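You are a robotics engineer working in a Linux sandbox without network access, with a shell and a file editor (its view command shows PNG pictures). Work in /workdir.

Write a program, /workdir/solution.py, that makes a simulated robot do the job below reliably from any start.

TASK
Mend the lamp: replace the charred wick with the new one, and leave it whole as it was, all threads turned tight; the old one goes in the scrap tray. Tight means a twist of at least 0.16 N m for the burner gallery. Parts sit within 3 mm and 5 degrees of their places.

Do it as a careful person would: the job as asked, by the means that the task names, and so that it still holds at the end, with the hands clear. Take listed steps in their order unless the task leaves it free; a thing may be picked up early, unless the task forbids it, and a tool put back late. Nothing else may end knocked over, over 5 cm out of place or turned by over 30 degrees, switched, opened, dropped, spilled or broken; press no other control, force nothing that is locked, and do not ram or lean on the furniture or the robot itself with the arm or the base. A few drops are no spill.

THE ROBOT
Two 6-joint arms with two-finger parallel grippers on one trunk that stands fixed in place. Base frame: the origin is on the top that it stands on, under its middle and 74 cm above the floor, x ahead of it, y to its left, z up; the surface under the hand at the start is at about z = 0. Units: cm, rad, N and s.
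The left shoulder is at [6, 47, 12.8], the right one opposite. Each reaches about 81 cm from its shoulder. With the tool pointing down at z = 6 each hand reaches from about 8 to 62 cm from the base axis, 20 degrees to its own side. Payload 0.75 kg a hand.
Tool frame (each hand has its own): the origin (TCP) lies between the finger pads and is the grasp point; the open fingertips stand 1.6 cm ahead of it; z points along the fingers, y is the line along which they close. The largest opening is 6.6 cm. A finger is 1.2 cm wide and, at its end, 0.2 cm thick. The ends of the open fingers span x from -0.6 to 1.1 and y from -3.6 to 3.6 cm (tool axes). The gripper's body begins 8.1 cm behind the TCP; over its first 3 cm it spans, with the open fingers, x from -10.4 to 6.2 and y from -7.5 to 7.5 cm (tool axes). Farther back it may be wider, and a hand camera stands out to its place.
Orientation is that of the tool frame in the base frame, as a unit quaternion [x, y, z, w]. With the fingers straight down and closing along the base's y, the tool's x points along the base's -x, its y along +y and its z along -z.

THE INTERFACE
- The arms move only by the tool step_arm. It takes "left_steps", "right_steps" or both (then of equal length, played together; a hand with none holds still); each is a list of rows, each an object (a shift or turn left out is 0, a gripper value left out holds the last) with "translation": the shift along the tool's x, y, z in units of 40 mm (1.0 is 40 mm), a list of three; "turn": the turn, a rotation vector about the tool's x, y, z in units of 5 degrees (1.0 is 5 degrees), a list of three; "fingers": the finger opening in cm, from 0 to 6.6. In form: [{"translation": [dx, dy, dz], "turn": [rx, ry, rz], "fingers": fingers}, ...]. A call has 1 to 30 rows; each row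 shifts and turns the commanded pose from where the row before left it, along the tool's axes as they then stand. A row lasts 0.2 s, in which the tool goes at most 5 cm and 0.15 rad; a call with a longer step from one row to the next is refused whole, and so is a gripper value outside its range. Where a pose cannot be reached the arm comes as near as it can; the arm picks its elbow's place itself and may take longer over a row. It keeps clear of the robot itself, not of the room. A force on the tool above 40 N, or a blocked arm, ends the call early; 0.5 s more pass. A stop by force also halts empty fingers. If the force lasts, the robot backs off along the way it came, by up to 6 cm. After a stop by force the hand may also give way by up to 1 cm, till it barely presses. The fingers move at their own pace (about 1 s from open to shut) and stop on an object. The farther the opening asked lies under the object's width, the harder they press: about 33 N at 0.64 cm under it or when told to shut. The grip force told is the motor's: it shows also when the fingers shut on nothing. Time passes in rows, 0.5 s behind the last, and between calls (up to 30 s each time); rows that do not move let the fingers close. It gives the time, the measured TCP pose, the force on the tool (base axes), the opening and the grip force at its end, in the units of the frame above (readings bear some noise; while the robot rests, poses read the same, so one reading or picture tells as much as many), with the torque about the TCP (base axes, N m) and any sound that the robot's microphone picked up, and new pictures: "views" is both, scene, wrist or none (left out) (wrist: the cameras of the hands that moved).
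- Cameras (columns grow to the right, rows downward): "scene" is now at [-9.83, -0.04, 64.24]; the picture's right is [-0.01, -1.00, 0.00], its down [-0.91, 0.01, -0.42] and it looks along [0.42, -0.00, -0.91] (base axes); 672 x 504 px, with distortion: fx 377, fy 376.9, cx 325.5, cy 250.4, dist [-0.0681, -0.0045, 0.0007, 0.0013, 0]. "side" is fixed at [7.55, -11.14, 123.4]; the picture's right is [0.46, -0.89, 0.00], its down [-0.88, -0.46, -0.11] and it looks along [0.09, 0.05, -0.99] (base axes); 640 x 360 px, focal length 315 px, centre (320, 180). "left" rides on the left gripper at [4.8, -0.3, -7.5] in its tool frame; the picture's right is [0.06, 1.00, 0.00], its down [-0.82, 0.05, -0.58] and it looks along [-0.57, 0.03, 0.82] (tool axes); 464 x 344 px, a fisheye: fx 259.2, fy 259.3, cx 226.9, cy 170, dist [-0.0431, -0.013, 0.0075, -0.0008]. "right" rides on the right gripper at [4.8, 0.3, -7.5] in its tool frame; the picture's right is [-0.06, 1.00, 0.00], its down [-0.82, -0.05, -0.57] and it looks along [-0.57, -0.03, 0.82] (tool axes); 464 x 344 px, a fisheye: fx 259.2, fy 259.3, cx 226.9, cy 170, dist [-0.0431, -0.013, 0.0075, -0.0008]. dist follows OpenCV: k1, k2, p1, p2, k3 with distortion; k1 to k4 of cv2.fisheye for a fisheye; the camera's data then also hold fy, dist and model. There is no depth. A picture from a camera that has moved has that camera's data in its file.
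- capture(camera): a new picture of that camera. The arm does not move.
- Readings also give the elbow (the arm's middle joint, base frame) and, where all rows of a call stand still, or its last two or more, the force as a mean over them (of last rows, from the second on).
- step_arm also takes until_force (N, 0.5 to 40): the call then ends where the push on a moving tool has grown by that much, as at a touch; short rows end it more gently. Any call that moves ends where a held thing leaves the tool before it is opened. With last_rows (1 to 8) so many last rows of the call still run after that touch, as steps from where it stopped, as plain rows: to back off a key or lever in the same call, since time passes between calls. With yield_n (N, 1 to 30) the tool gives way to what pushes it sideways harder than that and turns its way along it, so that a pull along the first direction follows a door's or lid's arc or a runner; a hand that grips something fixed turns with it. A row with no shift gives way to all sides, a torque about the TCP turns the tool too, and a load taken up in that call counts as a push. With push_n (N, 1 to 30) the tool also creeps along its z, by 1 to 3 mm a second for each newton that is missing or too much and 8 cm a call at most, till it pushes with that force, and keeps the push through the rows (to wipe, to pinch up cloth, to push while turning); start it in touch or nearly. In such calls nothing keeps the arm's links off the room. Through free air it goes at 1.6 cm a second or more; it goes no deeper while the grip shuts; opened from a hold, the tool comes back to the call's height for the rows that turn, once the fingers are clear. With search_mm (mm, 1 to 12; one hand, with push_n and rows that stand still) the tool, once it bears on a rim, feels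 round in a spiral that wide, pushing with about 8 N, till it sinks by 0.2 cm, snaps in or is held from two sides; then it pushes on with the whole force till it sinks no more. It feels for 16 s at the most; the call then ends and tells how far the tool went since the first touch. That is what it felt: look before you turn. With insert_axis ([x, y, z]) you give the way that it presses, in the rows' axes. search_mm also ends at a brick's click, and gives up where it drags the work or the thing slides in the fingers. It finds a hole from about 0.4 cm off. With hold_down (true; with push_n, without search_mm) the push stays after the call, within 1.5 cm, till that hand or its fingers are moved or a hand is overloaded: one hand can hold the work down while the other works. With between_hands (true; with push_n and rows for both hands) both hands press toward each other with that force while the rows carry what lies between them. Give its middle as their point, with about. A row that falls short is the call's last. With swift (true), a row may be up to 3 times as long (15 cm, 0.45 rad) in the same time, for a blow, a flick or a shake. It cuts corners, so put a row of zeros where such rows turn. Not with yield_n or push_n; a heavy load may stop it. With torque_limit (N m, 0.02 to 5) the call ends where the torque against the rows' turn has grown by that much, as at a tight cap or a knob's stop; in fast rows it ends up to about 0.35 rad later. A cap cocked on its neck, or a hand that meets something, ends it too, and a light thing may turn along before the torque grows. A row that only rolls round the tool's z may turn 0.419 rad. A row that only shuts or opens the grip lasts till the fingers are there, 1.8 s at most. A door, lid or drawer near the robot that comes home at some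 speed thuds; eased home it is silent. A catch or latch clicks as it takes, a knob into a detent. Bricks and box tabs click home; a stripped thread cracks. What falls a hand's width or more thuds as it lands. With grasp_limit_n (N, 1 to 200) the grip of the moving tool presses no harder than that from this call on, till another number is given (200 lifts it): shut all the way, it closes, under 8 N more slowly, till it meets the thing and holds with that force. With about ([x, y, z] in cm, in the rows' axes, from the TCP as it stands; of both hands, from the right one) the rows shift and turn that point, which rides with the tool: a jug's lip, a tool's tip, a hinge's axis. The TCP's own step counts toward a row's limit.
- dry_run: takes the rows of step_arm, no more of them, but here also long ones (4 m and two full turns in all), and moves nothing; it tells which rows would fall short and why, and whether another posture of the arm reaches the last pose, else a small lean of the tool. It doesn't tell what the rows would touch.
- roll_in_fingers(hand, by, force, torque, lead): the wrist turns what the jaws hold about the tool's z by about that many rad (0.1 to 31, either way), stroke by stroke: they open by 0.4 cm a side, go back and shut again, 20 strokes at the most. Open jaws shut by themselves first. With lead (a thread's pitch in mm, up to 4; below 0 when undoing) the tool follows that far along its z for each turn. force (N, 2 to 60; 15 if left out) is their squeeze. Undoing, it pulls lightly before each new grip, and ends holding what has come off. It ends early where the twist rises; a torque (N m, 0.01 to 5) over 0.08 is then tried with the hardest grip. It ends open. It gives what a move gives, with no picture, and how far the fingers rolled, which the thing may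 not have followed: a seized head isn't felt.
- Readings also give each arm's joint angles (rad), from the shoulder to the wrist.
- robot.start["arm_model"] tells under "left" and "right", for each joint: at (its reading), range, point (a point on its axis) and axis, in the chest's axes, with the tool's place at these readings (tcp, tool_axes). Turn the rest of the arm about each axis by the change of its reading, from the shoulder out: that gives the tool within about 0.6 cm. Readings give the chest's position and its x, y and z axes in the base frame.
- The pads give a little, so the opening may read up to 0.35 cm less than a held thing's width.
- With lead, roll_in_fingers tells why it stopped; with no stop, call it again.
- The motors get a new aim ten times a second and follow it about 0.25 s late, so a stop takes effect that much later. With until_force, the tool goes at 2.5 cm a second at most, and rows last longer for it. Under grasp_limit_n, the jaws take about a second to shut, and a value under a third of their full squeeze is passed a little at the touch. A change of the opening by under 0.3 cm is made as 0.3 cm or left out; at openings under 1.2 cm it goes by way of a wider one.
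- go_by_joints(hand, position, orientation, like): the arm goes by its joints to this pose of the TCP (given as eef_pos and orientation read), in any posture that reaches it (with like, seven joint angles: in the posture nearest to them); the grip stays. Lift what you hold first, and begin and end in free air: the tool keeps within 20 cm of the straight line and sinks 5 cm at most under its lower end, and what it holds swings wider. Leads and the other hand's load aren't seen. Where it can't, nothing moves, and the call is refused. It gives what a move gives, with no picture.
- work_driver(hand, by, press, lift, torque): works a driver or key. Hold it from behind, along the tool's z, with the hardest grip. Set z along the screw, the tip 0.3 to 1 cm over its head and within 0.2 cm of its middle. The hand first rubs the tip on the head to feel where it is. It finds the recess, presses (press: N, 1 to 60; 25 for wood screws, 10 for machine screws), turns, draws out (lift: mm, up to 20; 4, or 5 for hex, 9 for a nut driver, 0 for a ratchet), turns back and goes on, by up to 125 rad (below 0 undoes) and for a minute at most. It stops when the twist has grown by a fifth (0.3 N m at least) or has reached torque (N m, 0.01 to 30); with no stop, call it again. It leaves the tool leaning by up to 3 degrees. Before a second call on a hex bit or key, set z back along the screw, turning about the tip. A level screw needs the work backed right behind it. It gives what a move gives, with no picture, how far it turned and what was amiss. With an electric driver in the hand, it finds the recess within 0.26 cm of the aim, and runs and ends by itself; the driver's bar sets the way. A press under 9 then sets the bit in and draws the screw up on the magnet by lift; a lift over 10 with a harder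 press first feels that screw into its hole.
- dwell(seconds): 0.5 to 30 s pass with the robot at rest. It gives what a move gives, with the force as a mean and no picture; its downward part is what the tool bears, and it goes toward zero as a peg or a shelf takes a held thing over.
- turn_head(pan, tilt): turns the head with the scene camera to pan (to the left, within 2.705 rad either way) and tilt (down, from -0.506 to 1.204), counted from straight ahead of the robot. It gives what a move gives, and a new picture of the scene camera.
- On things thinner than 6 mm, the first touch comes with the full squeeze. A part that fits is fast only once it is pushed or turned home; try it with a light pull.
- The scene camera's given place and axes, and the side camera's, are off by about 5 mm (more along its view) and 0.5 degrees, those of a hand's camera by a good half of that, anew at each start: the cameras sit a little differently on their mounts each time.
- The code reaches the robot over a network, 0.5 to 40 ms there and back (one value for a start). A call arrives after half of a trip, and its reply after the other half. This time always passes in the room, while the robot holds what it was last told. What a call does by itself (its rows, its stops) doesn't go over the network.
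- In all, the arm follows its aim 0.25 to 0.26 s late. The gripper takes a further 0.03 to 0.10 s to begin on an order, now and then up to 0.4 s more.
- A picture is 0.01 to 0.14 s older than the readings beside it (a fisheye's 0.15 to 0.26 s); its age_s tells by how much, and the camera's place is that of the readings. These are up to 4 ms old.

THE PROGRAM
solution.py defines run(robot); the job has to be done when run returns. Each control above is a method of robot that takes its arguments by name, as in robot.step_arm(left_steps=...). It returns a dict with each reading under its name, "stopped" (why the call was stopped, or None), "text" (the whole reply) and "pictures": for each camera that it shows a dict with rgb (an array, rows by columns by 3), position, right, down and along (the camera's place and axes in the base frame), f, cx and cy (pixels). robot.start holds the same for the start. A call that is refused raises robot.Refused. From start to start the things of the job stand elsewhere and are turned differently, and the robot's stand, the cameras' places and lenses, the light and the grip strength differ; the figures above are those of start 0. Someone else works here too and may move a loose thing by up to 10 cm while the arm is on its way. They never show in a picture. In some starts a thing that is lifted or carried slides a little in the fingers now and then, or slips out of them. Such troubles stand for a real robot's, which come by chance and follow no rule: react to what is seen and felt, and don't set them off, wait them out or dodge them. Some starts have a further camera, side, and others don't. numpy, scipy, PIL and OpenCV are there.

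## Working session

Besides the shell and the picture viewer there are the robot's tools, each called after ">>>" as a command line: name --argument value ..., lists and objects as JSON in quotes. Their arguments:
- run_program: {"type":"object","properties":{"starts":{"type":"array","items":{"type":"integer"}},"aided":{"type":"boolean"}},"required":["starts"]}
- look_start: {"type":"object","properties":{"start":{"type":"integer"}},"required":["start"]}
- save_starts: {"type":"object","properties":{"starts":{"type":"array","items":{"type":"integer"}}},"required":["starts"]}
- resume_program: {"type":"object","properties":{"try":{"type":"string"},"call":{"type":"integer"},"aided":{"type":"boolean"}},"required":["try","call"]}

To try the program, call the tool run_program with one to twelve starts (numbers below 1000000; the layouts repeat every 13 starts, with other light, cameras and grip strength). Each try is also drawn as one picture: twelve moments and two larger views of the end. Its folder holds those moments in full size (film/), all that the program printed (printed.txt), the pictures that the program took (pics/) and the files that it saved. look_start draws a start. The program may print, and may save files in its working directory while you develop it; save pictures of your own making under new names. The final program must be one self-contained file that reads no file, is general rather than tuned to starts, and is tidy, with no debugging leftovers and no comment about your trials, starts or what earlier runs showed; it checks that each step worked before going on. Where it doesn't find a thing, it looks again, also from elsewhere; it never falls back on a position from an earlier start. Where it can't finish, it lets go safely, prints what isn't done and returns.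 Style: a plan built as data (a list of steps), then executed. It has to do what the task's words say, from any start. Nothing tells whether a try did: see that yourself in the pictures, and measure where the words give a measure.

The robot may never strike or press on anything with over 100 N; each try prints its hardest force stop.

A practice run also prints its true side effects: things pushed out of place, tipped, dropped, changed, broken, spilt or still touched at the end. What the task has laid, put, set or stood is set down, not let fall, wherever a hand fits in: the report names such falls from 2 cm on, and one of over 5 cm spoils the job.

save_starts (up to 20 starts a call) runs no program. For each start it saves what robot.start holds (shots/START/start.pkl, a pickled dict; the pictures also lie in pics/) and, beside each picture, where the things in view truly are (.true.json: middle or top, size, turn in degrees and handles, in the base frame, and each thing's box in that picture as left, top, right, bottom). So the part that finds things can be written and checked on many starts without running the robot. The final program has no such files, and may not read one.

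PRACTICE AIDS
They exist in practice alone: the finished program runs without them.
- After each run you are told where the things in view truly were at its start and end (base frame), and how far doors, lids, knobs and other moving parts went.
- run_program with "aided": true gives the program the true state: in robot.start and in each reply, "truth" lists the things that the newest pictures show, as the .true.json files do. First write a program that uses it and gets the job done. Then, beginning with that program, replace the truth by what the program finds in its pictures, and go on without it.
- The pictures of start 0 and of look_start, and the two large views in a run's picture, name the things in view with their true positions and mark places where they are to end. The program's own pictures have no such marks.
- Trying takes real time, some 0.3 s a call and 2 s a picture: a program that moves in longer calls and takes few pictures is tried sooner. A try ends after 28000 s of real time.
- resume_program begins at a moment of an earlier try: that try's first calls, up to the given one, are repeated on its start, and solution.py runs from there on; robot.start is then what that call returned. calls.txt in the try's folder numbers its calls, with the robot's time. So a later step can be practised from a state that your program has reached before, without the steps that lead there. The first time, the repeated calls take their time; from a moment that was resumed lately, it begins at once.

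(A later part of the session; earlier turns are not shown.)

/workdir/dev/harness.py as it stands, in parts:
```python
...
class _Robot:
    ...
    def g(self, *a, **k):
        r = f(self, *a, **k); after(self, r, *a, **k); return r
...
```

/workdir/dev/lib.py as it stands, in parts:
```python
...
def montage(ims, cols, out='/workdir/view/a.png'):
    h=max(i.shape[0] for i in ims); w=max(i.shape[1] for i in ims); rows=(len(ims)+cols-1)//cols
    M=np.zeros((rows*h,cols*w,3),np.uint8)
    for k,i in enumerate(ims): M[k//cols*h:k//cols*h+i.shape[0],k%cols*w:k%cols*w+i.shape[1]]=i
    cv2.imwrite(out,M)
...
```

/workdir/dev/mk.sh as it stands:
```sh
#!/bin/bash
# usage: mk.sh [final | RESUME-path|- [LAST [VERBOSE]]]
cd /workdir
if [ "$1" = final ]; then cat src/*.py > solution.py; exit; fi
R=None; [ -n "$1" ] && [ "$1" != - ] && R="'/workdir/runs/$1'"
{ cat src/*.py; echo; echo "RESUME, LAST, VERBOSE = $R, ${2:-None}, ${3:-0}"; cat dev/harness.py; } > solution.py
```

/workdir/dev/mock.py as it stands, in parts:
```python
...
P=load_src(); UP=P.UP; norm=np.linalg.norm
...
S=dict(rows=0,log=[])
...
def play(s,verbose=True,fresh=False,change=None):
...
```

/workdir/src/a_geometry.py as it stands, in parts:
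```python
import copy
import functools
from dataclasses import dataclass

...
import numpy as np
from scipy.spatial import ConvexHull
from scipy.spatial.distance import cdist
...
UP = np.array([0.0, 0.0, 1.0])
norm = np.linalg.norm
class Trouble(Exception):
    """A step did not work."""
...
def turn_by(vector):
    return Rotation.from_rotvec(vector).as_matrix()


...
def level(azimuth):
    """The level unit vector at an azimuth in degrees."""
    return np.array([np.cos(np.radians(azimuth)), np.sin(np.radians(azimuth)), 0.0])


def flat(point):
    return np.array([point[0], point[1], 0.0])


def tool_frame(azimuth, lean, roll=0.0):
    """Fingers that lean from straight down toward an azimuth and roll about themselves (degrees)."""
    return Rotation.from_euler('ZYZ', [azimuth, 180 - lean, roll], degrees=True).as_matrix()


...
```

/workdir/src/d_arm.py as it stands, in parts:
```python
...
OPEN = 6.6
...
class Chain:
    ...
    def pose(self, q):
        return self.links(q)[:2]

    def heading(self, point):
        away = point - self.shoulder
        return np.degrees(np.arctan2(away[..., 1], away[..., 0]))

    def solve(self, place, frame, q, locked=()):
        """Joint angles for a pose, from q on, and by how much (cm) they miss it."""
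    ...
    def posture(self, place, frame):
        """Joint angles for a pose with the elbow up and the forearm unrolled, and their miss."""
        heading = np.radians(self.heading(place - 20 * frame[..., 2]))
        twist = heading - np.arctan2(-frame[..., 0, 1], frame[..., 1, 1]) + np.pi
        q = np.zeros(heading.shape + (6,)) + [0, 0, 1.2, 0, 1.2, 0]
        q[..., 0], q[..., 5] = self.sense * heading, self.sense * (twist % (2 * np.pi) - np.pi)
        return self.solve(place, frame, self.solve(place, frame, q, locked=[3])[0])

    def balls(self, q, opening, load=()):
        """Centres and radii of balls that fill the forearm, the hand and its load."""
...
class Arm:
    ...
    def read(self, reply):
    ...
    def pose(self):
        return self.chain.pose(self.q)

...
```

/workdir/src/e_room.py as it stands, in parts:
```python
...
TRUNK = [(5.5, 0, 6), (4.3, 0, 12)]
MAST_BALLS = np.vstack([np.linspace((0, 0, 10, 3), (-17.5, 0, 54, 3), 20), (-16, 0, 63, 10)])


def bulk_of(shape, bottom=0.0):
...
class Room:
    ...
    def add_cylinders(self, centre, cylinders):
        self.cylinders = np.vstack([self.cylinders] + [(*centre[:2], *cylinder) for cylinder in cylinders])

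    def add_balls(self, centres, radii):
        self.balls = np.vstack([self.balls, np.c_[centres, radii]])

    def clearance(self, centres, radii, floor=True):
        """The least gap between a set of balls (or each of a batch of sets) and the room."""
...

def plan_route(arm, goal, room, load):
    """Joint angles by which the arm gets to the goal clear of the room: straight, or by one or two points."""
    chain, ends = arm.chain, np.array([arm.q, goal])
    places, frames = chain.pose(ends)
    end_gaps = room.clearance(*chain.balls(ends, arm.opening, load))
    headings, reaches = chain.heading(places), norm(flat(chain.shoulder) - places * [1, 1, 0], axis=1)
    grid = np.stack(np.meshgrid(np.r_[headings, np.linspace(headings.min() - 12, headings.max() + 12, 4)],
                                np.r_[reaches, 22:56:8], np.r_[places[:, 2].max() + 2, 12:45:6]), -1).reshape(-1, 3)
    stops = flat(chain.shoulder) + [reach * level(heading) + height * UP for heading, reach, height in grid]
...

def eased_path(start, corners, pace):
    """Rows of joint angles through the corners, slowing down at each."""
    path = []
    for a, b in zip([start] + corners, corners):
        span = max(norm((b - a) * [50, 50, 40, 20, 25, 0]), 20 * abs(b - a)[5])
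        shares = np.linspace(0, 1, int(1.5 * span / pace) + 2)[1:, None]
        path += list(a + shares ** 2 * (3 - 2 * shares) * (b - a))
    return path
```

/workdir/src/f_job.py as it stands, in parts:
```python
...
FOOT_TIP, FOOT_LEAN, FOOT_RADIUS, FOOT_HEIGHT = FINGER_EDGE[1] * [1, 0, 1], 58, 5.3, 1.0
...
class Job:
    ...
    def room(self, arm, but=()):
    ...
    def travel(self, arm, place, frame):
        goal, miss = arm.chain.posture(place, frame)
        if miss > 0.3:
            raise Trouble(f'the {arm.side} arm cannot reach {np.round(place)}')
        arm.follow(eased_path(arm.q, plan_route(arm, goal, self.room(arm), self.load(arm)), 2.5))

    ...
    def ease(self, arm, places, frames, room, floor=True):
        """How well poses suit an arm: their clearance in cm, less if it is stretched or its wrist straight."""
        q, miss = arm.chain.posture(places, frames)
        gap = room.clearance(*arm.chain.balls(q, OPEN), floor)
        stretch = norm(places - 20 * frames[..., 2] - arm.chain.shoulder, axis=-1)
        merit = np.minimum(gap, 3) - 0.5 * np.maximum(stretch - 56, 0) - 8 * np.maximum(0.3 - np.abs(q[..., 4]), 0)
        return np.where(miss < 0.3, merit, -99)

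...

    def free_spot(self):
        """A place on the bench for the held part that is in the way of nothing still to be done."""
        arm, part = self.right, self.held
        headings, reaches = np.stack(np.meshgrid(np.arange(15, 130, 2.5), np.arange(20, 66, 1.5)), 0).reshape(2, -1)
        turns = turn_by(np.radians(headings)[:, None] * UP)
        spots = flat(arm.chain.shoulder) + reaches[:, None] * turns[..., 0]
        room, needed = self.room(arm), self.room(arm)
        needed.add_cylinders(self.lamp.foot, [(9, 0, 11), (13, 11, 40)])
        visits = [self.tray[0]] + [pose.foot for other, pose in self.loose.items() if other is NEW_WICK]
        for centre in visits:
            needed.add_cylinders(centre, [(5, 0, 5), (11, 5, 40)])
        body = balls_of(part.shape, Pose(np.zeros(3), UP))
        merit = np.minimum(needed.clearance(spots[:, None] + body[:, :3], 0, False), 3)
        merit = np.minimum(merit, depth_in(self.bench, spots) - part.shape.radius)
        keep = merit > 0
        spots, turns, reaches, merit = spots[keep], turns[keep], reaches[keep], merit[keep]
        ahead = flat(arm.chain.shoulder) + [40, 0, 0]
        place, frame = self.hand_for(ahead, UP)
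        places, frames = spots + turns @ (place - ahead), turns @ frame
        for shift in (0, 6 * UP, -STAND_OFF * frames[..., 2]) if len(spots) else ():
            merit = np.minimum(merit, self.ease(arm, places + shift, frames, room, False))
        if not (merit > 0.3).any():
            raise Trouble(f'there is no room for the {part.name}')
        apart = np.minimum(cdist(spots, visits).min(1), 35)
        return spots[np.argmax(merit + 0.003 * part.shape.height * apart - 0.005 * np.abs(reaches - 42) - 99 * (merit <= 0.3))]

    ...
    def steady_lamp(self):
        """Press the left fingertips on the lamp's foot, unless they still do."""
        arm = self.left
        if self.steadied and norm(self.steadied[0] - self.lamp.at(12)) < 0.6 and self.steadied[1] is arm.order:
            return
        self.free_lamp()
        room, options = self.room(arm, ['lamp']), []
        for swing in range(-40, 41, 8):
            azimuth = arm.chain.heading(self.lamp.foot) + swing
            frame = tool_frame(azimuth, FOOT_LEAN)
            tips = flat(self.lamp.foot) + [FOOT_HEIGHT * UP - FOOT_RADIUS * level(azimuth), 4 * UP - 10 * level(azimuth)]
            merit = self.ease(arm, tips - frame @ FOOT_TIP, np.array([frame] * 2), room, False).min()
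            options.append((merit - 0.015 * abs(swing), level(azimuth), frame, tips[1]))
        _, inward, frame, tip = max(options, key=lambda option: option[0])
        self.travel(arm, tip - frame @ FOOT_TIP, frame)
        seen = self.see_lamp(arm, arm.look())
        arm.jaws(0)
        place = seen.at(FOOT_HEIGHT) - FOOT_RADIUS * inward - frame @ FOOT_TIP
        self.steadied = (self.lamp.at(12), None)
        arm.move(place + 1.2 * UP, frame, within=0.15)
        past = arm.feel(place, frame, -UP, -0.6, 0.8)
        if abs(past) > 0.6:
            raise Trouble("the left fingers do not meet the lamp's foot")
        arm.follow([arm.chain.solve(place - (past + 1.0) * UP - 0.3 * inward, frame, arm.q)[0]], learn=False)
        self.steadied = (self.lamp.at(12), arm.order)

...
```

```bash
cd /workdir; python - <<'EOF'
import re
s=open('src/e_room.py').read()
a=s.index('def plan_route'); b=s.index('def eased_path')
s=s[:a]+'''def waypoints(chain, ends):
    """The two ends, and postures on a grid round them in which the tool is held as at either."""
    places, frames = chain.pose(ends)
    headings, reaches = chain.heading(places), norm(flat(chain.shoulder) - places * [1, 1, 0], axis=1)
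    grid = np.stack(np.meshgrid(np.r_[headings, headings.min() - 14:headings.max() + 15:9], np.r_[reaches, 22:57:7],
                                np.r_[places[:, 2] + 2, 12:45:5]), -1).reshape(-1, 3)
    stops = flat(chain.shoulder) + [reach * level(heading) + height * UP for heading, reach, height in grid]
    nodes = [ends]
    for end in (0, 1):
        swing = np.radians(grid[:, :1] - headings[end])
        q, miss = chain.solve(stops, turn_by(swing * UP) @ frames[end], ends[end] + chain.sense * swing * np.eye(6)[0])
        nodes.append(q[miss < 0.3])
    return np.vstack(nodes)


def plan_route(arm, goal, room, load):
    """Corners, in joint angles, by which the arm gets to the goal clear of the room."""
    chain, ends = arm.chain, np.array([arm.q, goal])
    places, end_gaps = chain.pose(ends)[0], room.clearance(*chain.balls(ends, arm.opening, load))

    def free(a, b, margin):
        path = np.linspace(a, b, int(norm((a - b) * SWEEP) / 1.5) + 2)
        need = np.min(end_gaps - 0.3 + 0.12 * cdist(chain.pose(path)[0], places), axis=1)
        return (room.clearance(*chain.balls(path, arm.opening, load)) > np.minimum(need, margin)).all()

    if free(*ends, 3.0):
        return [goal]
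    nodes = waypoints(chain, ends)
    gaps = np.r_[9, 9, room.clearance(*chain.balls(nodes[2:], arm.opening, load))]
    for margin in (3.0, 2.0, 1.0):
        usable = nodes[gaps > margin]
        lengths = cdist(usable * SWEEP, usable * SWEEP)
        near = lengths < 18
        near[:2] = near.T[:2] = lengths[:2] < 30
        costs = csr_matrix((lengths + 2) * near)
        for _ in range(100):
            onward, route = dijkstra(costs, indices=1, return_predecessors=True, limit=900)[1], [0]
            while onward[route[-1]] >= 0:
                route.append(onward[route[-1]])
            blocked = [(a, b) for a, b in zip(route, route[1:]) if not free(usable[a], usable[b], margin)]
            for a, b in blocked:
                costs[a, b] = costs[b, a] = 999
            if route[-1] != 1:
                break
            if not blocked:
                corners = [0]
                while corners[-1] != 1:
                    corners.append(next(b for b in route[::-1] if free(usable[corners[-1]], usable[b], margin)))
                return list(usable[corners[1:]])
    raise Trouble(f'the {arm.side} arm finds no clear way to {np.round(places[1])}')


'''+s[b:]
s=s.replace('''MAST_BALLS = np.vstack([np.linspace((0, 0, 10, 3), (-17.5, 0, 54, 3), 20), (-16, 0, 63, 10)])
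''','''MAST_BALLS = np.vstack([np.linspace((0, 0, 10, 3), (-17.5, 0, 54, 3), 20), (-16, 0, 63, 10)])
SWEEP = np.array([45, 45, 35, 15, 20, 5])        # about how many cm the hand sweeps for a rad of each joint
''')
open('src/e_room.py','w').write(s)
s=open('src/a_geometry.py').read()
s=s.replace('import functools\n','').replace('from scipy.spatial import ConvexHull','from scipy.sparse import csr_matrix\nfrom scipy.sparse.csgraph import dijkstra\nfrom scipy.spatial import ConvexHull')
open('src/a_geometry.py','w').write(s)
EOF
cd dev; export OMP_NUM_THREADS=1 OPENBLAS_NUM_THREADS=1; (python mock.py v 0 2 > /tmp/m1.txt 2>&1 &  python mock.py v 11 7 > /tmp/m2.txt 2>&1; wait); cat /tmp/m1.txt /tmp/m2.txt | cut -c1-230 | grep -v gauge
```

```text
START 0 lamp [17.08 -0.99] [-0.7  0.2] wick [-0.5  0.1] tray [-0.5 -0.1] holder [13.92 20.01] leaflet [array([ 28.7, -37.7,   0. ]), -102]
   find the things              l1:20.4/0.0s r1:9.4/0.0s
   take the shade off           way(l25,s0) r1:1.2/0.0s spot(40,-3) r3:2.4/0.8s
   take the chimney off         way(l20,s0) r2:2.8/0.2s spot(22,-36) r2:1.8/0.3s
  FAIL hold the lamp's foot the left arm finds no clear way to [19. 10.  6.] 
START 2 lamp [17.99 -8.44] [-0.   0.4] wick [0.  0.6] tray [-0.   0.4] holder [13.55  5.77] leaflet [array([ 40.6, -39.1,   0. ]), -93]
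   find the things              l1:20.4/0.0s r1:18.2/0.0s
   take the shade off           way(l25,s0) r2:1.3/0.3s spot(41,-5) r2:2.2/0.8s
   take the chimney off         way(l20,s0) r2:2.8/0.2s spot(34,-19) r2:1.8/0.6s
  FAIL hold the lamp's foot the left arm finds no clear way to [23.  1.  6.] 
START 11 lamp [ 16.6 -13. ] [0.2 0.2] wick [ 0.3 -0. ] tray [ 0.6 -0.1] holder [ 2.99 19.02] leaflet [array([ 35. , -37.7,   0. ]), -93]
   find the things              l1:20.4/0.0s r1:9.9/0.0s
   take the shade off           way(l25,s0) r2:1.2/0.3s spot(40,-3) r2:2.5/0.8s
   take the chimney off         way(l20,s0) r2:2.8/0.2s spot(27,3) r2:1.8/0.5s
   hold the lamp's foot         l3:2.3/0.4s
   pull the flame spreader out  way(l15,s0) r1:2.8/0.0s spot(-3,-13) r2:1.3/0.3s
   unscrew the burner gallery   r2:1.9/0.2s r1:2.1/0.0s r1:2.2/0.0s r1:2.4/0.0s
   put the burner gallery aside spot(31,-22) r2:1.1/0.3s
   put the charred wick in the  way(l10,s0) r3:1.9/0.2s r2:1.3/0.2s
   fit the new wick             way(l20,s0) r1:3.8/0.0s r2:1.6/0.4s
   put the burner gallery on    way(l0,s-20) r2:2.3/0.2s r3:1.8/0.5s
   screw the burner gallery tig r1:2.2/0.0s
   press the flame spreader in  way(l15,s20) r2:2.2/0.2s r2:1.6/0.5s
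   let go of the lamp's foot    l2:2.0/0.4s
   put the chimney on           way(l20,s0) r1:2.8/0.0s r2:2.1/0.5s
   put the shade on             way(l25,s0) r2:2.8/0.2s r2:2.1/0.9s
   check the lamp and stand cle r2:1.2/0.3s
   ok 682 s
START 7 lamp [15.67 -9.91] [-0.5 -0.3] wick [-0.3 -0.4] tray [-0.1 -0.1] holder [ 1.24 15.21] leaflet [array([ 35.7, -27.9,   0. ]), -81]
   find the things              l1:20.4/0.0s r1:17.3/0.0s
   take the shade off           way(l25,s0) r2:1.3/0.3s spot(34,7) r3:1.9/0.8s
   take the chimney off         way(l20,s0) r2:2.6/0.1s spot(11,9) r2:1.9/0.3s
  FAIL hold the lamp's foot the left arm finds no clear way to [20.  0.  6.] 
```

```bash
cd /workdir; python - <<'EOF'
s=open('src/e_room.py').read()
a=s.index('def waypoints'); b=s.index('def plan_route')
s=s[:a]+'''def waypoints(chain, ends):
    """The two ends, and postures on a grid round them in which the tool is held as at the ends or halfway."""
    places = chain.pose(ends)[0]
    headings, reaches = chain.heading(places), norm(flat(chain.shoulder) - places * [1, 1, 0], axis=1)
    grid = np.stack(np.meshgrid(np.r_[headings, headings.min() - 14:headings.max() + 15:10], np.r_[reaches, 22:57:7],
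                                np.r_[places[:, 2] + 2, 12:45:5]), -1).reshape(-1, 3)
    stops = flat(chain.shoulder) + [reach * level(heading) + height * UP for heading, reach, height in grid]
    nodes = [ends]
    for model in np.linspace(*ends, 3):
        place, frame = chain.pose(model)
        swing = np.radians(grid[:, :1] - chain.heading(place))
        q, miss = chain.solve(stops, turn_by(swing * UP) @ frame, model + chain.sense * swing * np.eye(6)[0])
        nodes.append(q[miss < 0.3])
    return np.vstack(nodes)


'''+s[b:]
s=s.replace('''        near = lengths < 18
        near[:2] = near.T[:2] = lengths[:2] < 30
        costs = csr_matrix((lengths + 2) * near)
''','''        near = lengths <= np.quantile(lengths, min(40 / len(usable), 1), axis=0)
        costs = csr_matrix((lengths + 2) * (near | near.T))
''')
open('src/e_room.py','w').write(s)
s=open('src/f_job.py').read()
s=s.replace('''        room, options = self.room(arm, ['lamp']), []
        for swing in range(-40, 41, 8):
            azimuth = arm.chain.heading(self.lamp.foot) + swing
            frame = tool_frame(azimuth, FOOT_LEAN)
            tips = flat(self.lamp.foot) + [FOOT_HEIGHT * UP - FOOT_RADIUS * level(azimuth), 4 * UP - 10 * level(azimuth)]
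            merit = self.ease(arm, tips - frame @ FOOT_TIP, np.array([frame] * 2), room, False).min()
            options.append((merit - 0.015 * abs(swing), level(azimuth), frame, tips[1]))
        _, inward, frame, tip = max(options, key=lambda option: option[0])
        self.travel(arm, tip - frame @ FOOT_TIP, frame)
''','''        place, frame = self.way_to_foot()
        inward = flat(frame[:, 2]) / norm(frame[:2, 2])
        self.travel(arm, place, frame)
''')
s=s.replace('''    def free_spot(self):
''','''    def way_to_foot(self):
        """The pose from which the left hand best reaches for the lamp's foot."""
        arm, options = self.left, []
        room = self.room(arm, ['lamp'])
        for swing in range(-40, 41, 8):
            azimuth = arm.chain.heading(self.lamp.foot) + swing
            frame, inward = tool_frame(azimuth, FOOT_LEAN), level(azimuth)
            places = flat(self.lamp.foot) + [FOOT_HEIGHT * UP - FOOT_RADIUS * inward, 4 * UP - 10 * inward] - frame @ FOOT_TIP
            merit = self.ease(arm, places, np.array([frame] * 2), room, False).min()
            options.append((merit - 0.015 * abs(swing), places[1], frame))
        return max(options, key=lambda option: option[0])[1:]

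    def free_spot(self):
''')
s=s.replace('''        needed.add_cylinders(self.lamp.foot, [(9, 0, 11), (13, 11, 40)])
''','''        needed.add_cylinders(self.lamp.foot, [(9, 0, 11), (13, 11, 40)])
        needed.add_balls(*self.left.chain.balls(self.left.chain.posture(*self.way_to_foot())[0], OPEN))
''')
open('src/f_job.py','w').write(s)
EOF
cd dev; export OMP_NUM_THREADS=1 OPENBLAS_NUM_THREADS=1; (python mock.py v 0 2 > /tmp/m1.txt 2>&1 &  python mock.py v 11 7 > /tmp/m2.txt 2>&1; wait); cat /tmp/m1.txt /tmp/m2.txt | cut -c1-230 | grep -v gauge
```

```text
START 0 lamp [17.08 -0.99] [-0.7  0.2] wick [-0.5  0.1] tray [-0.5 -0.1] holder [13.92 20.01] leaflet [array([ 28.7, -37.7,   0. ]), -102]
   find the things              l1:20.4/0.0s r1:9.4/0.0s
   take the shade off           way(l25,s0) r1:1.2/0.0s spot(40,-3) r3:3.5/0.6s
   take the chimney off         way(l20,s0) r3:2.8/0.2s spot(22,-36) r2:1.8/0.4s
   hold the lamp's foot         l2:3.0/0.3s
   pull the flame spreader out  way(l15,s0) r1:2.8/0.0s spot(26,-16) r3:1.3/0.3s
   unscrew the burner gallery   r4:1.9/0.2s r1:2.1/0.0s r1:2.2/0.0s r1:2.4/0.0s
   put the burner gallery aside spot(-5,-30) r2:3.0/0.3s
   put the charred wick in the  way(l10,s0) r2:2.8/0.3s r2:1.3/0.2s
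   fit the new wick             way(l10,s40) r1:4.3/0.0s r3:1.6/0.3s
   put the burner gallery on    way(l0,s0) r2:2.8/0.3s r2:1.8/0.3s
   screw the burner gallery tig r1:2.2/0.0s
   press the flame spreader in  way(l15,s0) r2:2.2/0.2s r3:1.6/0.2s
   let go of the lamp's foot    l2:3.0/0.3s
   put the chimney on           way(l20,s0) r1:2.8/0.0s r2:2.1/0.5s
   put the shade on             way(l25,s0) r3:2.8/0.3s r3:2.5/0.5s
   check the lamp and stand cle r1:1.2/0.0s
   ok 719 s
START 2 lamp [17.99 -8.44] [-0.   0.4] wick [0.  0.6] tray [-0.   0.4] holder [13.55  5.77] leaflet [array([ 40.6, -39.1,   0. ]), -93]
   find the things              l1:20.4/0.0s r1:18.2/0.0s
   take the shade off           way(l25,s0) r2:1.4/0.4s spot(41,-5) r4:3.2/0.4s
   take the chimney off         way(l20,s0) r2:2.8/0.2s spot(34,-19) r3:1.7/0.3s
  FAIL hold the lamp's foot the left arm finds no clear way to [23.  1.  6.] 
START 11 lamp [ 16.6 -13. ] [0.2 0.2] wick [ 0.3 -0. ] tray [ 0.6 -0.1] holder [ 2.99 19.02] leaflet [array([ 35. , -37.7,   0. ]), -93]
   find the things              l1:20.4/0.0s r1:9.9/0.0s
   take the shade off           way(l25,s0) r2:1.4/0.5s spot(40,-3) r4:2.8/0.4s
   take the chimney off         way(l20,s0) r3:2.8/0.2s spot(29,8) r2:1.9/0.3s
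   hold the lamp's foot         l3:2.0/0.5s
   pull the flame spreader out  way(l15,s0) r1:2.8/0.0s spot(-3,-13) r4:1.3/0.4s
   unscrew the burner gallery   r3:1.9/0.3s r1:2.1/0.0s r1:2.2/0.0s r1:2.4/0.0s
   put the burner gallery aside spot(31,-22) r2:1.0/0.3s
   put the charred wick in the  way(l10,s0) r3:1.9/0.2s r2:1.3/0.3s
   fit the new wick             way(l20,s0) r1:3.8/0.0s r4:1.6/0.3s
   put the burner gallery on    way(l0,s-20) r3:2.3/0.2s r3:1.8/0.3s
   screw the burner gallery tig r1:2.2/0.0s
   press the flame spreader in  way(l15,s20) r3:2.2/0.3s r4:1.6/0.3s
   let go of the lamp's foot    l2:2.0/0.6s
   put the chimney on           way(l20,s0) r1:2.8/0.0s r2:2.1/0.3s
   put the shade on             way(l25,s0) r3:2.9/0.3s r5:2.8/0.5s
   check the lamp and stand cle r2:1.3/0.6s
   ok 695 s
START 7 lamp [15.67 -9.91] [-0.5 -0.3] wick [-0.3 -0.4] tray [-0.1 -0.1] holder [ 1.24 15.21] leaflet [array([ 35.7, -27.9,   0. ]), -81]
   find the things              l1:20.4/0.0s r1:17.3/0.0s
   take the shade off           way(l25,s0) r2:1.4/0.5s spot(34,7) r2:3.0/0.4s
   take the chimney off         way(l20,s0) r2:2.6/0.2s spot(30,-41) r2:1.7/0.5s
   hold the lamp's foot         l2:3.1/0.4s
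   pull the flame spreader out  way(l15,s0) r1:2.8/0.0s spot(30,-25) r2:1.3/0.3s
   unscrew the burner gallery   r3:1.9/0.3s r1:2.1/0.0s r1:2.2/0.0s r1:2.4/0.0s
   put the burner gallery aside spot(30,-25) r2:1.0/0.4s
   put the charred wick in the  way(l10,s0) r3:2.8/0.3s r2:1.3/0.2s
   fit the new wick             way(l10,s0) r1:1.9/0.0s r2:1.6/0.3s
   put the burner gallery on    way(l0,s0) r3:2.8/0.3s r3:0.5/0.3s
   screw the burner gallery tig r1:2.2/0.0s
   press the flame spreader in  way(l15,s0) r3:2.2/0.3s r2:1.6/0.4s
   let go of the lamp's foot    l2:2.9/0.4s
   put the chimney on           way(l20,s0) r1:2.8/0.0s r2:2.0/0.6s
   put the shade on             way(l25,s-0) r2:2.6/0.3s r2:2.5/0.4s
   check the lamp and stand cle r2:1.3/0.4s
   ok 709 s
```

```bash
cd /workdir/dev; cat > t.py <<'EOF'
from mock import *
play(2,False)
arm,goal,room,load=S['last']; ch=arm.chain
print(np.degrees(goal), room.clearance(*ch.balls(goal,6.6)))
p,f=ch.pose(goal); print(p,f[:,2])
for d in ([0,0,2],[0,0,4],[0,0,8],-3*f[:,2],-6*f[:,2]):
    q,m=ch.solve(p+d,f,goal); print(d,np.degrees(q),m,room.clearance(*ch.balls(q,6.6)))
n=P.waypoints(ch,np.array([arm.q,goal])); g=room.clearance(*ch.balls(n,6.6)); L=norm((n-goal)*P.SWEEP,axis=1)
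for i in np.argsort(L)[:15]: print(ch.pose(n[i])[0],np.degrees(n[i]),L[i].round(1),g[i].round(1))
job=S['job']; room=job.room(arm,['lamp'])
for swing in range(-40,41,8):
    az=ch.heading(job.lamp.foot)+swing; fr,inw=P.tool_frame(az,58),P.level(az)
    pl=job.lamp.foot+[UP-5.3*inw,4*UP-10*inw]-fr@P.FOOT_TIP
    print(swing,job.ease(arm,pl,np.array([fr]*2),room,False),np.degrees(ch.posture(pl[0],fr)[0]))
EOF
python t.py
```

```text
START 2 lamp [17.99 -8.44] [-0.   0.4] wick [0.  0.6] tray [-0.   0.4] holder [13.55  5.77] leaflet [array([ 40.6, -39.1,   0. ]), -93]
  FAIL hold the lamp's foot the left arm finds no clear way to [23.  1.  6.] 
[  50.88   25.5   109.13 -100.47  -52.46   55.62] 3.053591294687288
[23.11  1.27  5.65] [-0.4  -0.75 -0.53]
[0, 0, 2] [  50.88   22.92  108.57 -102.8   -53.09   59.48] 0.00018463830338071686 1.9492146350865343
[0, 0, 4] [  50.88   20.5   107.76 -105.13  -53.87   63.38] 4.730550466467046e-06 1.8355188097140467
[0, 0, 8] [  50.88   16.19  105.39 -109.61  -55.87   71.17] 3.4618890468913686e-05 1.83551881852143
[1.19 2.25 1.59] [  47.42   22.15  111.   -103.55  -55.21   56.77] 2.242554652172588e-06 4.406493514148246
[2.37 4.5  3.18] [  43.8    19.01  112.31 -106.68  -58.27   58.04] 8.657805479243924e-06 6.737112019674439
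[23.11  1.27  5.65] [  50.88   25.5   109.13 -100.47  -52.46   55.62] 0.0 3.1
[23.11  1.27  7.65] [  50.88   22.92  108.57 -102.8   -53.09   59.48] 2.2 1.9
[23.51  0.19  7.65] [  51.4    24.48  105.81 -103.41  -52.98   61.05] 2.4 1.0
[19.88  0.19  7.65] [  54.88   22.92  108.57 -102.8   -53.09   59.48] 3.8 -0.5
[20.2  -0.92  7.65] [  55.4    24.48  105.81 -103.41  -52.98   61.05] 4.3 -1.1
[28.31  2.28  7.65] [  45.4    24.48  105.81 -103.41  -52.98   61.05] 4.9 3.5
[27.8   3.31  7.65] [  44.88   22.92  108.57 -102.8   -53.09   59.48] 5.2 4.6
[23.51  0.19 12.  ] [  51.4    19.59  103.74 -108.29  -54.89   69.34] 6.2 0.8
[23.11  1.27 12.  ] [  50.88   17.89  106.49 -107.79  -54.97   67.96] 6.6 1.8
[20.2  -0.92 12.  ] [  55.4    19.59  103.74 -108.29  -54.89   69.34] 7.2 -2.0
[19.88  0.19 12.  ] [  54.88   17.89  106.49 -107.79  -54.97   67.96] 7.3 -1.4
[28.31  2.28 12.  ] [  45.4    19.59  103.74 -108.29  -54.89   69.34] 7.6 4.2
[27.8   3.31 12.  ] [  44.88   17.89  106.49 -107.79  -54.97   67.96] 8.1 4.9
[23.51  0.19 17.  ] [  51.4    15.03   99.9  -113.52  -57.89   78.76] 10.9 1.9
[18.21  5.79  7.65] [  51.75   15.32  121.63 -100.71  -54.18   52.27] 11.1 3.2
-40 [2.53 3.  ] [ 56.83  32.26 104.21 -95.17 -48.08  53.98]
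-32 [1.53 3.  ] [ 59.42  28.9  111.   -83.72 -41.05  49.02]
-24 [1.11 3.  ] [ 62.91  26.17 116.53 -69.1  -34.72  41.88]
-16 [0.88 2.76] [ 67.26  24.13 120.64 -50.38 -29.43  31.58]
-8 [-0.27  2.84] [ 72.32  22.87 123.19 -26.98 -25.78  17.35]
0 [-0.28  3.  ] [ 77.79  22.45 124.05   0.01 -24.45  -0.05]
8 [-0.28  2.34] [ 83.26  22.88 123.19  27.   -25.79 -17.44]
16 [-0.28  0.07] [ 88.32  24.14 120.64  50.4  -29.44 -31.67]
24 [-0.97 -2.59] [ 92.68  26.17 116.52  69.11 -34.73 -41.96]
32 [-1.16 -3.72] [ 96.16  28.91 111.    83.73 -41.06 -49.1 ]
40 [-3.66 -3.58] [ 98.75  32.27 104.21  95.18 -48.09 -54.06]
```

```bash
cd /workdir; python - <<'EOF'
s=open('src/e_room.py').read()
s=s.replace('''        near = lengths <= np.quantile(lengths, min(40 / len(usable), 1), axis=0)
        costs = csr_matrix((lengths + 2) * (near | near.T))
''','''        costs = csr_matrix(2 + lengths + lengths ** 2 / 30)
''')
open('src/e_room.py','w').write(s)
EOF
cd dev; export OMP_NUM_THREADS=1 OPENBLAS_NUM_THREADS=1; (python mock.py v 2 > /tmp/m1.txt 2>&1 &  python mock.py v  7 > /tmp/m2.txt 2>&1; wait); cat /tmp/m1.txt /tmp/m2.txt | cut -c1-230 | grep -v gauge; cd ..; dev/mk.sh 032_start0/state_3.pkl None 1
```

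```text
START 2 lamp [17.99 -8.44] [-0.   0.4] wick [0.  0.6] tray [-0.   0.4] holder [13.55  5.77] leaflet [array([ 40.6, -39.1,   0. ]), -93]
   find the things              l1:20.4/0.0s r1:18.2/0.0s
  FAIL take the shade off the right arm finds no clear way to [41. -5. 12.] way(l25,s0) r2:1.3/0.5s spot(41,-5)
START 7 lamp [15.67 -9.91] [-0.5 -0.3] wick [-0.3 -0.4] tray [-0.1 -0.1] holder [ 1.24 15.21] leaflet [array([ 35.7, -27.9,   0. ]), -81]
   find the things              l1:20.4/0.0s r1:17.3/0.0s
  FAIL take the shade off the right arm finds no clear way to [34.  7. 12.] way(l25,s0) r2:1.4/0.5s spot(34,7)
```

>>> resume_program --try "032_start0" --call 34 --aided true

```text
start 0: the program ran to its end; ended at 153 s after 22 calls; force stops 0; side effects: ol shade is still touched; picture: runs/033_start0/film.png
truly, at the start (base frame, cm): lamp base middle [17.8, -1.2, 7.0], turned -109.0 degrees; new wick middle [1.2, -15.1, 1.8], turned -102.0 degrees; lamp chimney middle [17.8, -1.2, 17.9], turned -109.0 degrees; lamp shade middle [17.8, -1.2, 17.3], turned -109.0 degrees; flame spreader middle [17.8, -1.2, 13.9], turned -109.0 degrees; scrap top [10.9, -23.5, 0.4], turned -89.0 degrees; leaflet middle [38.3, -39.1, 13.3], turned -102.0 degrees; scrap tray middle [10.9, -23.5, 1.1], turned -89.0 degrees
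truly, at the end (base frame, cm): lamp base middle [17.8, -1.2, 7.0], turned -109.0 degrees; new wick middle [1.2, -15.1, 1.8], turned -102.0 degrees; lamp chimney middle [17.8, -1.2, 17.9], turned -109.0 degrees; lamp shade middle [17.8, -1.2, 29.4], turned -110.0 degrees; burner gallery middle [17.8, -1.2, 11.2], turned -109.0 degrees; flame spreader middle [17.8, -1.2, 13.9], turned -109.0 degrees; scrap top [10.9, -23.5, 0.4], turned -89.0 degrees; wooden holder middle [14.5, 20.0, 0.8], turned -121.0 degrees; scrap tray middle [10.9, -23.5, 1.1], turned -89.0 degrees
== 3 at call 34 t=None cpu=0: take the shade off
     [36] right travel [16.39 -3.49 27.37] z [ 0.1   0.41 -0.91] q [79.  1. 84. -4. 67.  2.] err [-0.24  0.2  -0.32]
     fit #0 lamp: at [17.05 -0.78  6.95] moved [ 0.04  0.09 -0.05] tilt [-0.25 -0.47] n=302 share=0.84 | err [-0.75  0.42 -0.05] true tilt 0
     sight0.5 #0 shade: at [17.03 -0.79 17.17] moved [ 0.03  0.08 -0.08] tilt [-0.16 -0.55] n=109 share=0.76 | err [-0.77  0.41 -0.13] true tilt 0
     right move [16.73 -2.03 24.06] err [-1.17 -0.04 -0.61] mm F [0.32 5.95 4.41]
     right move [16.98 -0.98 21.8 ] err [-0.67 -0.57  0.25] mm F [0.08 1.65 4.23]
     right jaws (0, 20) -> 5.71 F [1.32 3.54 5.86]
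     [47] right feel (-9, -1.2) {'lag': 2.2} past 0.95 off [-0.3  -0.15 -0.  ] mm F [-0.59 -4.61 -6.57] w 5.71
     right move [16.98 -0.96 23.81] err [-0.21  1.16 -0.17] mm F [-1.52 -4.57 -7.11]
     right move [16.97 -0.98 25.98] err [ 0.29  0.18 -1.47] mm F [-0.08 -0.76 -5.67]
     right move [16.96 -1.   28.14] err [-0.94  0.25  1.69] mm F [ -1.93 -10.07  -7.56]
     right move [16.95 -1.02 30.31] err [-0.76 -0.73  1.56] mm F [ -1.67 -11.16  -8.44]
     right move [16.94 -1.03 32.48] err [-0.91 -0.82  0.86] mm F [ -2.1  -11.91 -10.15]
     right move [16.93 -1.05 34.64] err [-0.04  1.62 -0.76] mm F [ -2.56 -12.82 -11.16]
     sight1.0 #1 shade: at [16.98 -0.77 29.3 ] moved [ 0.01 -0.04 -0.81] tilt [-0.41 -0.41] n=185 share=0.85 | err [-0.82  0.43 -0.1 ] true tilt 0
     spot [40.1  -2.59  0.  ]
  the right arm finds no clear way to [40. -3. 13.]
NOT DONE from 3
```

```bash
cd /workdir; ls runs/033_start0/pics runs/033_start0/film; cat runs/033_start0/calls.txt | tail -24 | cut -c1-150; cd dev; python - <<'EOF'
from lib import *
a=[cv2.imread(sorted(glob.glob(f'/workdir/runs/{r}_start0/pics/*right.png'))[-1])[::-1,::-1] for r in ('032','033')]
montage([cv2.resize(i,None,fx=1.5,fy=1.5) for i in a],2)
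EOF
```

```text
runs/033_start0/film:
00_0s.png
01_13s.png
02_30s.png
03_45s.png
04_56s.png
05_75s.png
06_85s.png
07_96s.png
08_110s.png
09_128s.png
10_144s.png
11_153s.png

runs/033_start0/pics:
054_right.json
054_right.png
077_right.json
077_right.png
33 109.8 s step_arm
34 114.0 s step_arm
35 121.2 s step_arm
36 125.5 s step_arm
37 126.2 s step_arm
38 128.1 s step_arm
39 129.2 s step_arm
40 131.2 s step_arm
41 132.3 s step_arm
42 133.2 s step_arm
43 134.4 s step_arm
44 135.5 s step_arm
45 136.7 s step_arm
46 137.8 s step_arm
47 138.9 s step_arm
48 140.5 s step_arm
49 141.6 s step_arm
50 143.6 s step_arm
51 144.7 s step_arm
52 146.7 s step_arm
53 148.6 s step_arm
54 150.6 s step_arm
55 152.5 s step_arm
56 153.2 s step_arm
```

View /workdir/view/a.png

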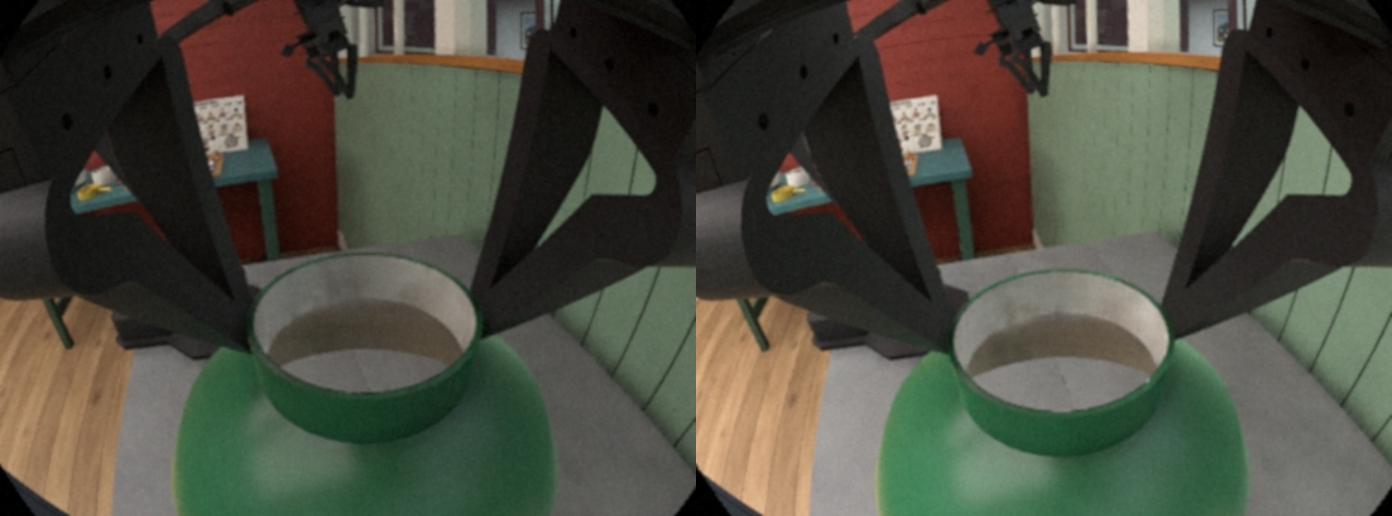

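```bash
cd /workdir; python - <<'EOF'
s=open('src/e_room.py').read()
a=s.index('def waypoints'); b=s.index('def eased_path')
s=s[:a]+'''def waypoints(chain, ends):
    """Three sets of postures on a grid round the ends, with the tool held as at either end, or halfway."""
    places = chain.pose(ends)[0]
    headings, reaches = chain.heading(places), norm(flat(chain.shoulder) - places * [1, 1, 0], axis=1)
    grid = np.stack(np.meshgrid(np.r_[headings, headings.min() - 14:headings.max() + 15:10], np.r_[reaches, 22:57:7],
                                np.r_[places[:, 2] + 2, 12:45:5]), -1).reshape(-1, 3)
    stops = flat(chain.shoulder) + [reach * level(heading) + height * UP for heading, reach, height in grid]
    for model in np.linspace(*ends, 3):
        place, frame = chain.pose(model)
        swing = np.radians(grid[:, :1] - chain.heading(place))
        q, miss = chain.solve(stops, turn_by(swing * UP) @ frame, model + chain.sense * swing * np.eye(6)[0])
        yield q[miss < 0.3]


def shortest_route(sets, free):
    """Corners of a short free way from the first node of the first set to its second one, or None."""
    nodes = np.vstack(sets)
    lengths = [cdist(nodes * SWEEP, each * SWEEP) for each in sets if len(each)]
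    near = np.hstack([np.argsort(np.argsort(block, axis=1), axis=1) < 24 for block in lengths])
    near[:, :2] = False
    lengths = np.hstack(lengths)
    costs = csr_matrix((2 + lengths + lengths ** 2 / 30) * (near | near.T))
    for _ in range(200):
        onward, route = dijkstra(costs, indices=1, return_predecessors=True, limit=900)[1], [0]
        while onward[route[-1]] >= 0:
            route.append(onward[route[-1]])
        if route[-1] != 1:
            return None
        blocked = [(a, b) for a, b in zip(route, route[1:]) if not free(nodes[a], nodes[b])]
        for a, b in blocked:
            costs[a, b] = costs[b, a] = 999
        if not blocked:
            corners = [0]
            while corners[-1] != 1:
                corners.append(next(b for b in route[::-1] if free(nodes[corners[-1]], nodes[b])))
            return list(nodes[corners[1:]])
    return None


def plan_route(arm, goal, room, load):
    """Corners, in joint angles, by which the arm gets to the goal clear of the room."""
    chain, ends = arm.chain, np.array([arm.q, goal])

    def gaps(q):
        return room.clearance(*chain.balls(q, arm.opening, load))

    def free(a, b):
        path = np.linspace(a, b, int(norm((a - b) * SWEEP) / 1.5) + 2)
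        need = np.min(end_gaps - 0.3 + 0.12 * cdist(chain.pose(path)[0], places), axis=1)
        return (gaps(path) > np.minimum(need, margin)).all()

    places, end_gaps, margin = chain.pose(ends)[0], gaps(ends), MARGINS[0]
    if free(*ends):
        return [goal]
    sets = [(q, gaps(q)) for q in waypoints(chain, ends) if len(q)]
    for margin in MARGINS:
        corners = shortest_route([ends] + [q[gap > margin] for q, gap in sets], free)
        if corners:
            return corners
    raise Trouble(f'the {arm.side} arm finds no clear way to {np.round(places[1])}')


'''+s[b:]
s=s.replace("SWEEP = np","MARGINS = (3.0, 2.0, 1.0)                        # cm that a route keeps clear, best first\nSWEEP = np")
open('src/e_room.py','w').write(s)
EOF
cd dev; export OMP_NUM_THREADS=1 OPENBLAS_NUM_THREADS=1; (python mock.py v 2 0 1 3 4 5 6 > /tmp/m1.txt 2>&1 &  python mock.py v  7 8 9 10 11 12 > /tmp/m2.txt 2>&1; wait); cat /tmp/m1.txt /tmp/m2.txt | cut -c1-130 | grep -E 'START|FAIL|ok|spot|hold|Error|line' ; cd ..; dev/mk.sh 032_start0/state_3.pkl None 0
```

```text
START 2 lamp [17.99 -8.44] [-0.   0.4] wick [0.  0.6] tray [-0.   0.4] holder [13.55  5.77] leaflet [array([ 40.6, -39.1,   0. ]),
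   take the shade off           way(l25,s0) r2:1.3/0.6s spot(41,-5) r3:3.2/0.4s
   take the chimney off         way(l20,s0) r3:2.8/0.3s spot(34,-19) r3:1.7/0.5s
   hold the lamp's foot         l2:3.1/0.7s
   pull the flame spreader out  way(l15,s0) r1:2.8/0.0s spot(35,-33) r3:1.3/0.5s
   put the burner gallery aside spot(30,-41) r2:3.0/0.4s
   ok 696 s
START 0 lamp [17.08 -0.99] [-0.7  0.2] wick [-0.5  0.1] tray [-0.5 -0.1] holder [13.92 20.01] leaflet [array([ 28.7, -37.7,   0. ]
   take the shade off           way(l25,s0) r1:1.2/0.0s spot(40,-3) r3:3.5/0.7s
   take the chimney off         way(l20,s0) r3:2.8/0.3s spot(22,-36) r2:1.8/0.4s
   hold the lamp's foot         l2:3.0/0.4s
   pull the flame spreader out  way(l15,s0) r1:2.8/0.0s spot(26,-16) r3:1.3/0.3s
   put the burner gallery aside spot(-5,-30) r2:3.0/0.4s
   ok 712 s
START 1 lamp [16.51 -6.59] [-0.6  0.3] wick [-0.4  0.2] tray [-0.   0.1] holder [-4.96 21.57] leaflet [array([ 35.7, -36.3,   0. ]
   take the shade off           way(l25,s0) r2:1.3/0.6s spot(41,3) r4:3.5/0.8s
   take the chimney off         way(l20,s0) r3:2.8/0.3s spot(29,8) r2:1.8/0.3s
   hold the lamp's foot         l2:3.1/0.5s
   pull the flame spreader out  way(l15,s0) r1:2.8/0.0s spot(31,-39) r2:1.3/0.5s
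   put the burner gallery aside spot(32,-6) r3:1.1/0.3s
   ok 697 s
START 3 lamp [19.72 -1.  ] [ 0.6 -0.3] wick [ 0.7 -0.2] tray [0.7 0.2] holder None leaflet [array([ 30.8, -39.8,   0. ]), -87]
   take the shade off           way(l25,s0) r1:1.2/0.0s spot(42,-0) r4:3.3/0.5s
   take the chimney off         way(l20,s0) r3:2.8/0.2s spot(24,-38) r2:1.7/0.4s
   hold the lamp's foot         l2:3.0/0.6s
   pull the flame spreader out  way(l15,s0) r1:2.8/0.0s spot(-3,-29) r2:1.3/0.4s
   put the burner gallery aside spot(-1,-24) r2:1.3/0.4s
   ok 720 s
START 4 lamp [17.58  0.47] [-0.1 -0.4] wick [ 0.  -0.4] tray [ 0.4 -0.3] holder [ 0.2 -0.3] leaflet [array([ 33.6, -37. ,   0. ]),
   take the shade off           way(l32,s0) r2:1.4/0.5s spot(47,2) r2:2.1/1.3s
   take the chimney off         way(l20,s0) r2:2.8/0.3s spot(27,-41) r2:1.8/0.5s
   hold the lamp's foot         l4:2.9/0.5s
   pull the flame spreader out  way(l15,s0) r1:2.8/0.0s spot(-4,-30) r2:1.3/0.4s
   put the burner gallery aside spot(36,-5) r3:2.9/0.3s
   ok 733 s
START 5 lamp [16.11  3.  ] [ 0.1 -0.3] wick [ 0.1 -0.3] tray [ 0.3 -0.5] holder [ 0.3 -0.2] leaflet [array([ 30.1, -34.9,   0. ]),
   take the shade off           way(l32,s0) r2:1.4/0.4s spot(43,1) r3:3.5/0.5s
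   take the chimney off         way(l28,s0) r2:2.6/0.3s spot(23,-36) r2:1.8/0.5s
   hold the lamp's foot         l2:3.1/0.5s
   pull the flame spreader out  way(l15,s0) r1:2.6/0.0s spot(28,-12) r2:1.3/0.3s
   put the burner gallery aside spot(32,-6) r2:2.2/0.3s
   ok 717 s
START 6 lamp [15.7  -2.99] [-0.5 -0.1] wick [-0.4 -0.1] tray [ 0.1 -0.2] holder [-0.1  0.3] leaflet [array([ 31.5, -41.9,   0. ]),
   take the shade off           way(l25,s0) r2:1.3/0.5s spot(39,4) r4:3.2/0.4s
   take the chimney off         way(l20,s0) r3:2.8/0.3s spot(22,-36) r2:1.8/0.5s
   hold the lamp's foot         l2:3.0/0.6s
   pull the flame spreader out  way(l15,s0) r1:2.8/0.0s spot(-4,-30) r2:1.3/0.4s
   put the burner gallery aside spot(34,-7) r2:2.1/0.3s
   ok 706 s
START 7 lamp [15.67 -9.91] [-0.5 -0.3] wick [-0.3 -0.4] tray [-0.1 -0.1] holder [ 1.24 15.21] leaflet [array([ 35.7, -27.9,   0. ]
   take the shade off           way(l25,s0) r2:1.4/0.5s spot(34,7) r4:3.1/1.0s
   take the chimney off         way(l20,s0) r2:2.6/0.2s spot(30,-41) r2:1.7/0.5s
   hold the lamp's foot         l3:3.1/0.5s
   pull the flame spreader out  way(l15,s0) r1:2.8/0.0s spot(30,-25) r2:1.3/0.4s
   put the burner gallery aside spot(30,-25) r2:1.0/0.3s
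   ok 703 s
START 8 lamp [16.96  2.59] [-0.4  0.1] wick [-0.6  0.4] tray [-0.6  0.1] holder [-0.3  0.3] leaflet [array([ 30.8, -34.9,   0. ]),
   take the shade off           way(l32,s0) r2:1.4/0.4s spot(45,3) r3:3.5/0.9s
   take the chimney off         way(l28,s0) r2:2.6/0.3s spot(23,-37) r2:1.8/0.4s
   hold the lamp's foot         l2:3.0/0.6s
   pull the flame spreader out  way(l15,s0) r1:2.6/0.0s spot(-5,-30) r2:1.3/0.6s
   put the burner gallery aside spot(5,-27) r2:3.0/0.3s
   ok 757 s
START 9 lamp [18.91  0.03] [0.2 0.7] wick [0.3 0.7] tray [0.3 0.5] holder [ 1.87 12.61] leaflet [array([ 31.5, -39.8,   0. ]), -81
   take the shade off           way(l32,s0) r2:1.4/0.5s spot(40,1) r4:3.0/0.9s
   take the chimney off         way(l20,s0) r3:2.8/0.2s spot(24,-39) r2:1.7/0.5s
   hold the lamp's foot         l3:3.1/0.5s
   pull the flame spreader out  way(l15,s0) r1:2.8/0.0s spot(-4,-26) r2:1.3/0.5s
   put the burner gallery aside spot(25,-29) r2:1.7/0.4s
   ok 726 s
START 10 lamp [14.88 -5.03] [0.5 0.5] wick [0.5 0.3] tray [0.7 0.2] holder [-8.51 12.06] leaflet [array([ 28.7, -35.6,   0. ]), -9
   take the shade off           way(l25,s0) r2:1.3/0.6s spot(36,0) r4:3.2/0.9s
   take the chimney off         way(l20,s0) r2:2.8/0.3s spot(-7,-30) r2:1.8/0.5s
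   hold the lamp's foot         l2:3.1/0.5s
   pull the flame spreader out  way(l15,s0) r1:2.8/0.0s spot(23,-37) r2:1.3/0.4s
   put the burner gallery aside spot(24,-21) r2:2.8/0.3s
   ok 710 s
START 11 lamp [ 16.6 -13. ] [0.2 0.2] wick [ 0.3 -0. ] tray [ 0.6 -0.1] holder [ 2.99 19.02] leaflet [array([ 35. , -37.7,   0. ])
   take the shade off           way(l25,s0) r2:1.4/0.5s spot(40,-3) r4:2.8/0.6s
   take the chimney off         way(l20,s0) r3:2.8/0.3s spot(29,8) r3:1.9/0.6s
   hold the lamp's foot         l3:2.1/0.6s
   pull the flame spreader out  way(l15,s0) r1:2.8/0.0s spot(-3,-13) r4:1.3/0.8s
   put the burner gallery aside spot(31,-22) r2:1.0/0.3s
   ok 692 s
START 12 lamp [18.66  0.66] [ 0.3 -0.4] wick [ 0.5 -0.5] tray [ 0.9 -0.6] holder [-2.68 25.58] leaflet [array([ 28.7, -38.4,   0. 
   take the shade off           way(l32,s0) r2:1.4/0.4s spot(45,-1) r3:3.5/0.6s
   take the chimney off         way(l20,s0) r2:2.8/0.3s spot(3,10) r2:1.2/1.8s
   hold the lamp's foot         l2:3.1/0.5s
   pull the flame spreader out  way(l15,s0) r1:1.8/0.0s spot(23,-36) r2:1.4/0.6s
   put the burner gallery aside spot(36,-9) r2:2.1/0.4s
  FAIL put the chimney on the right arm finds no clear way to [19.  1. 30.] way(l20,s0) r1:1.8/0.0s
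```

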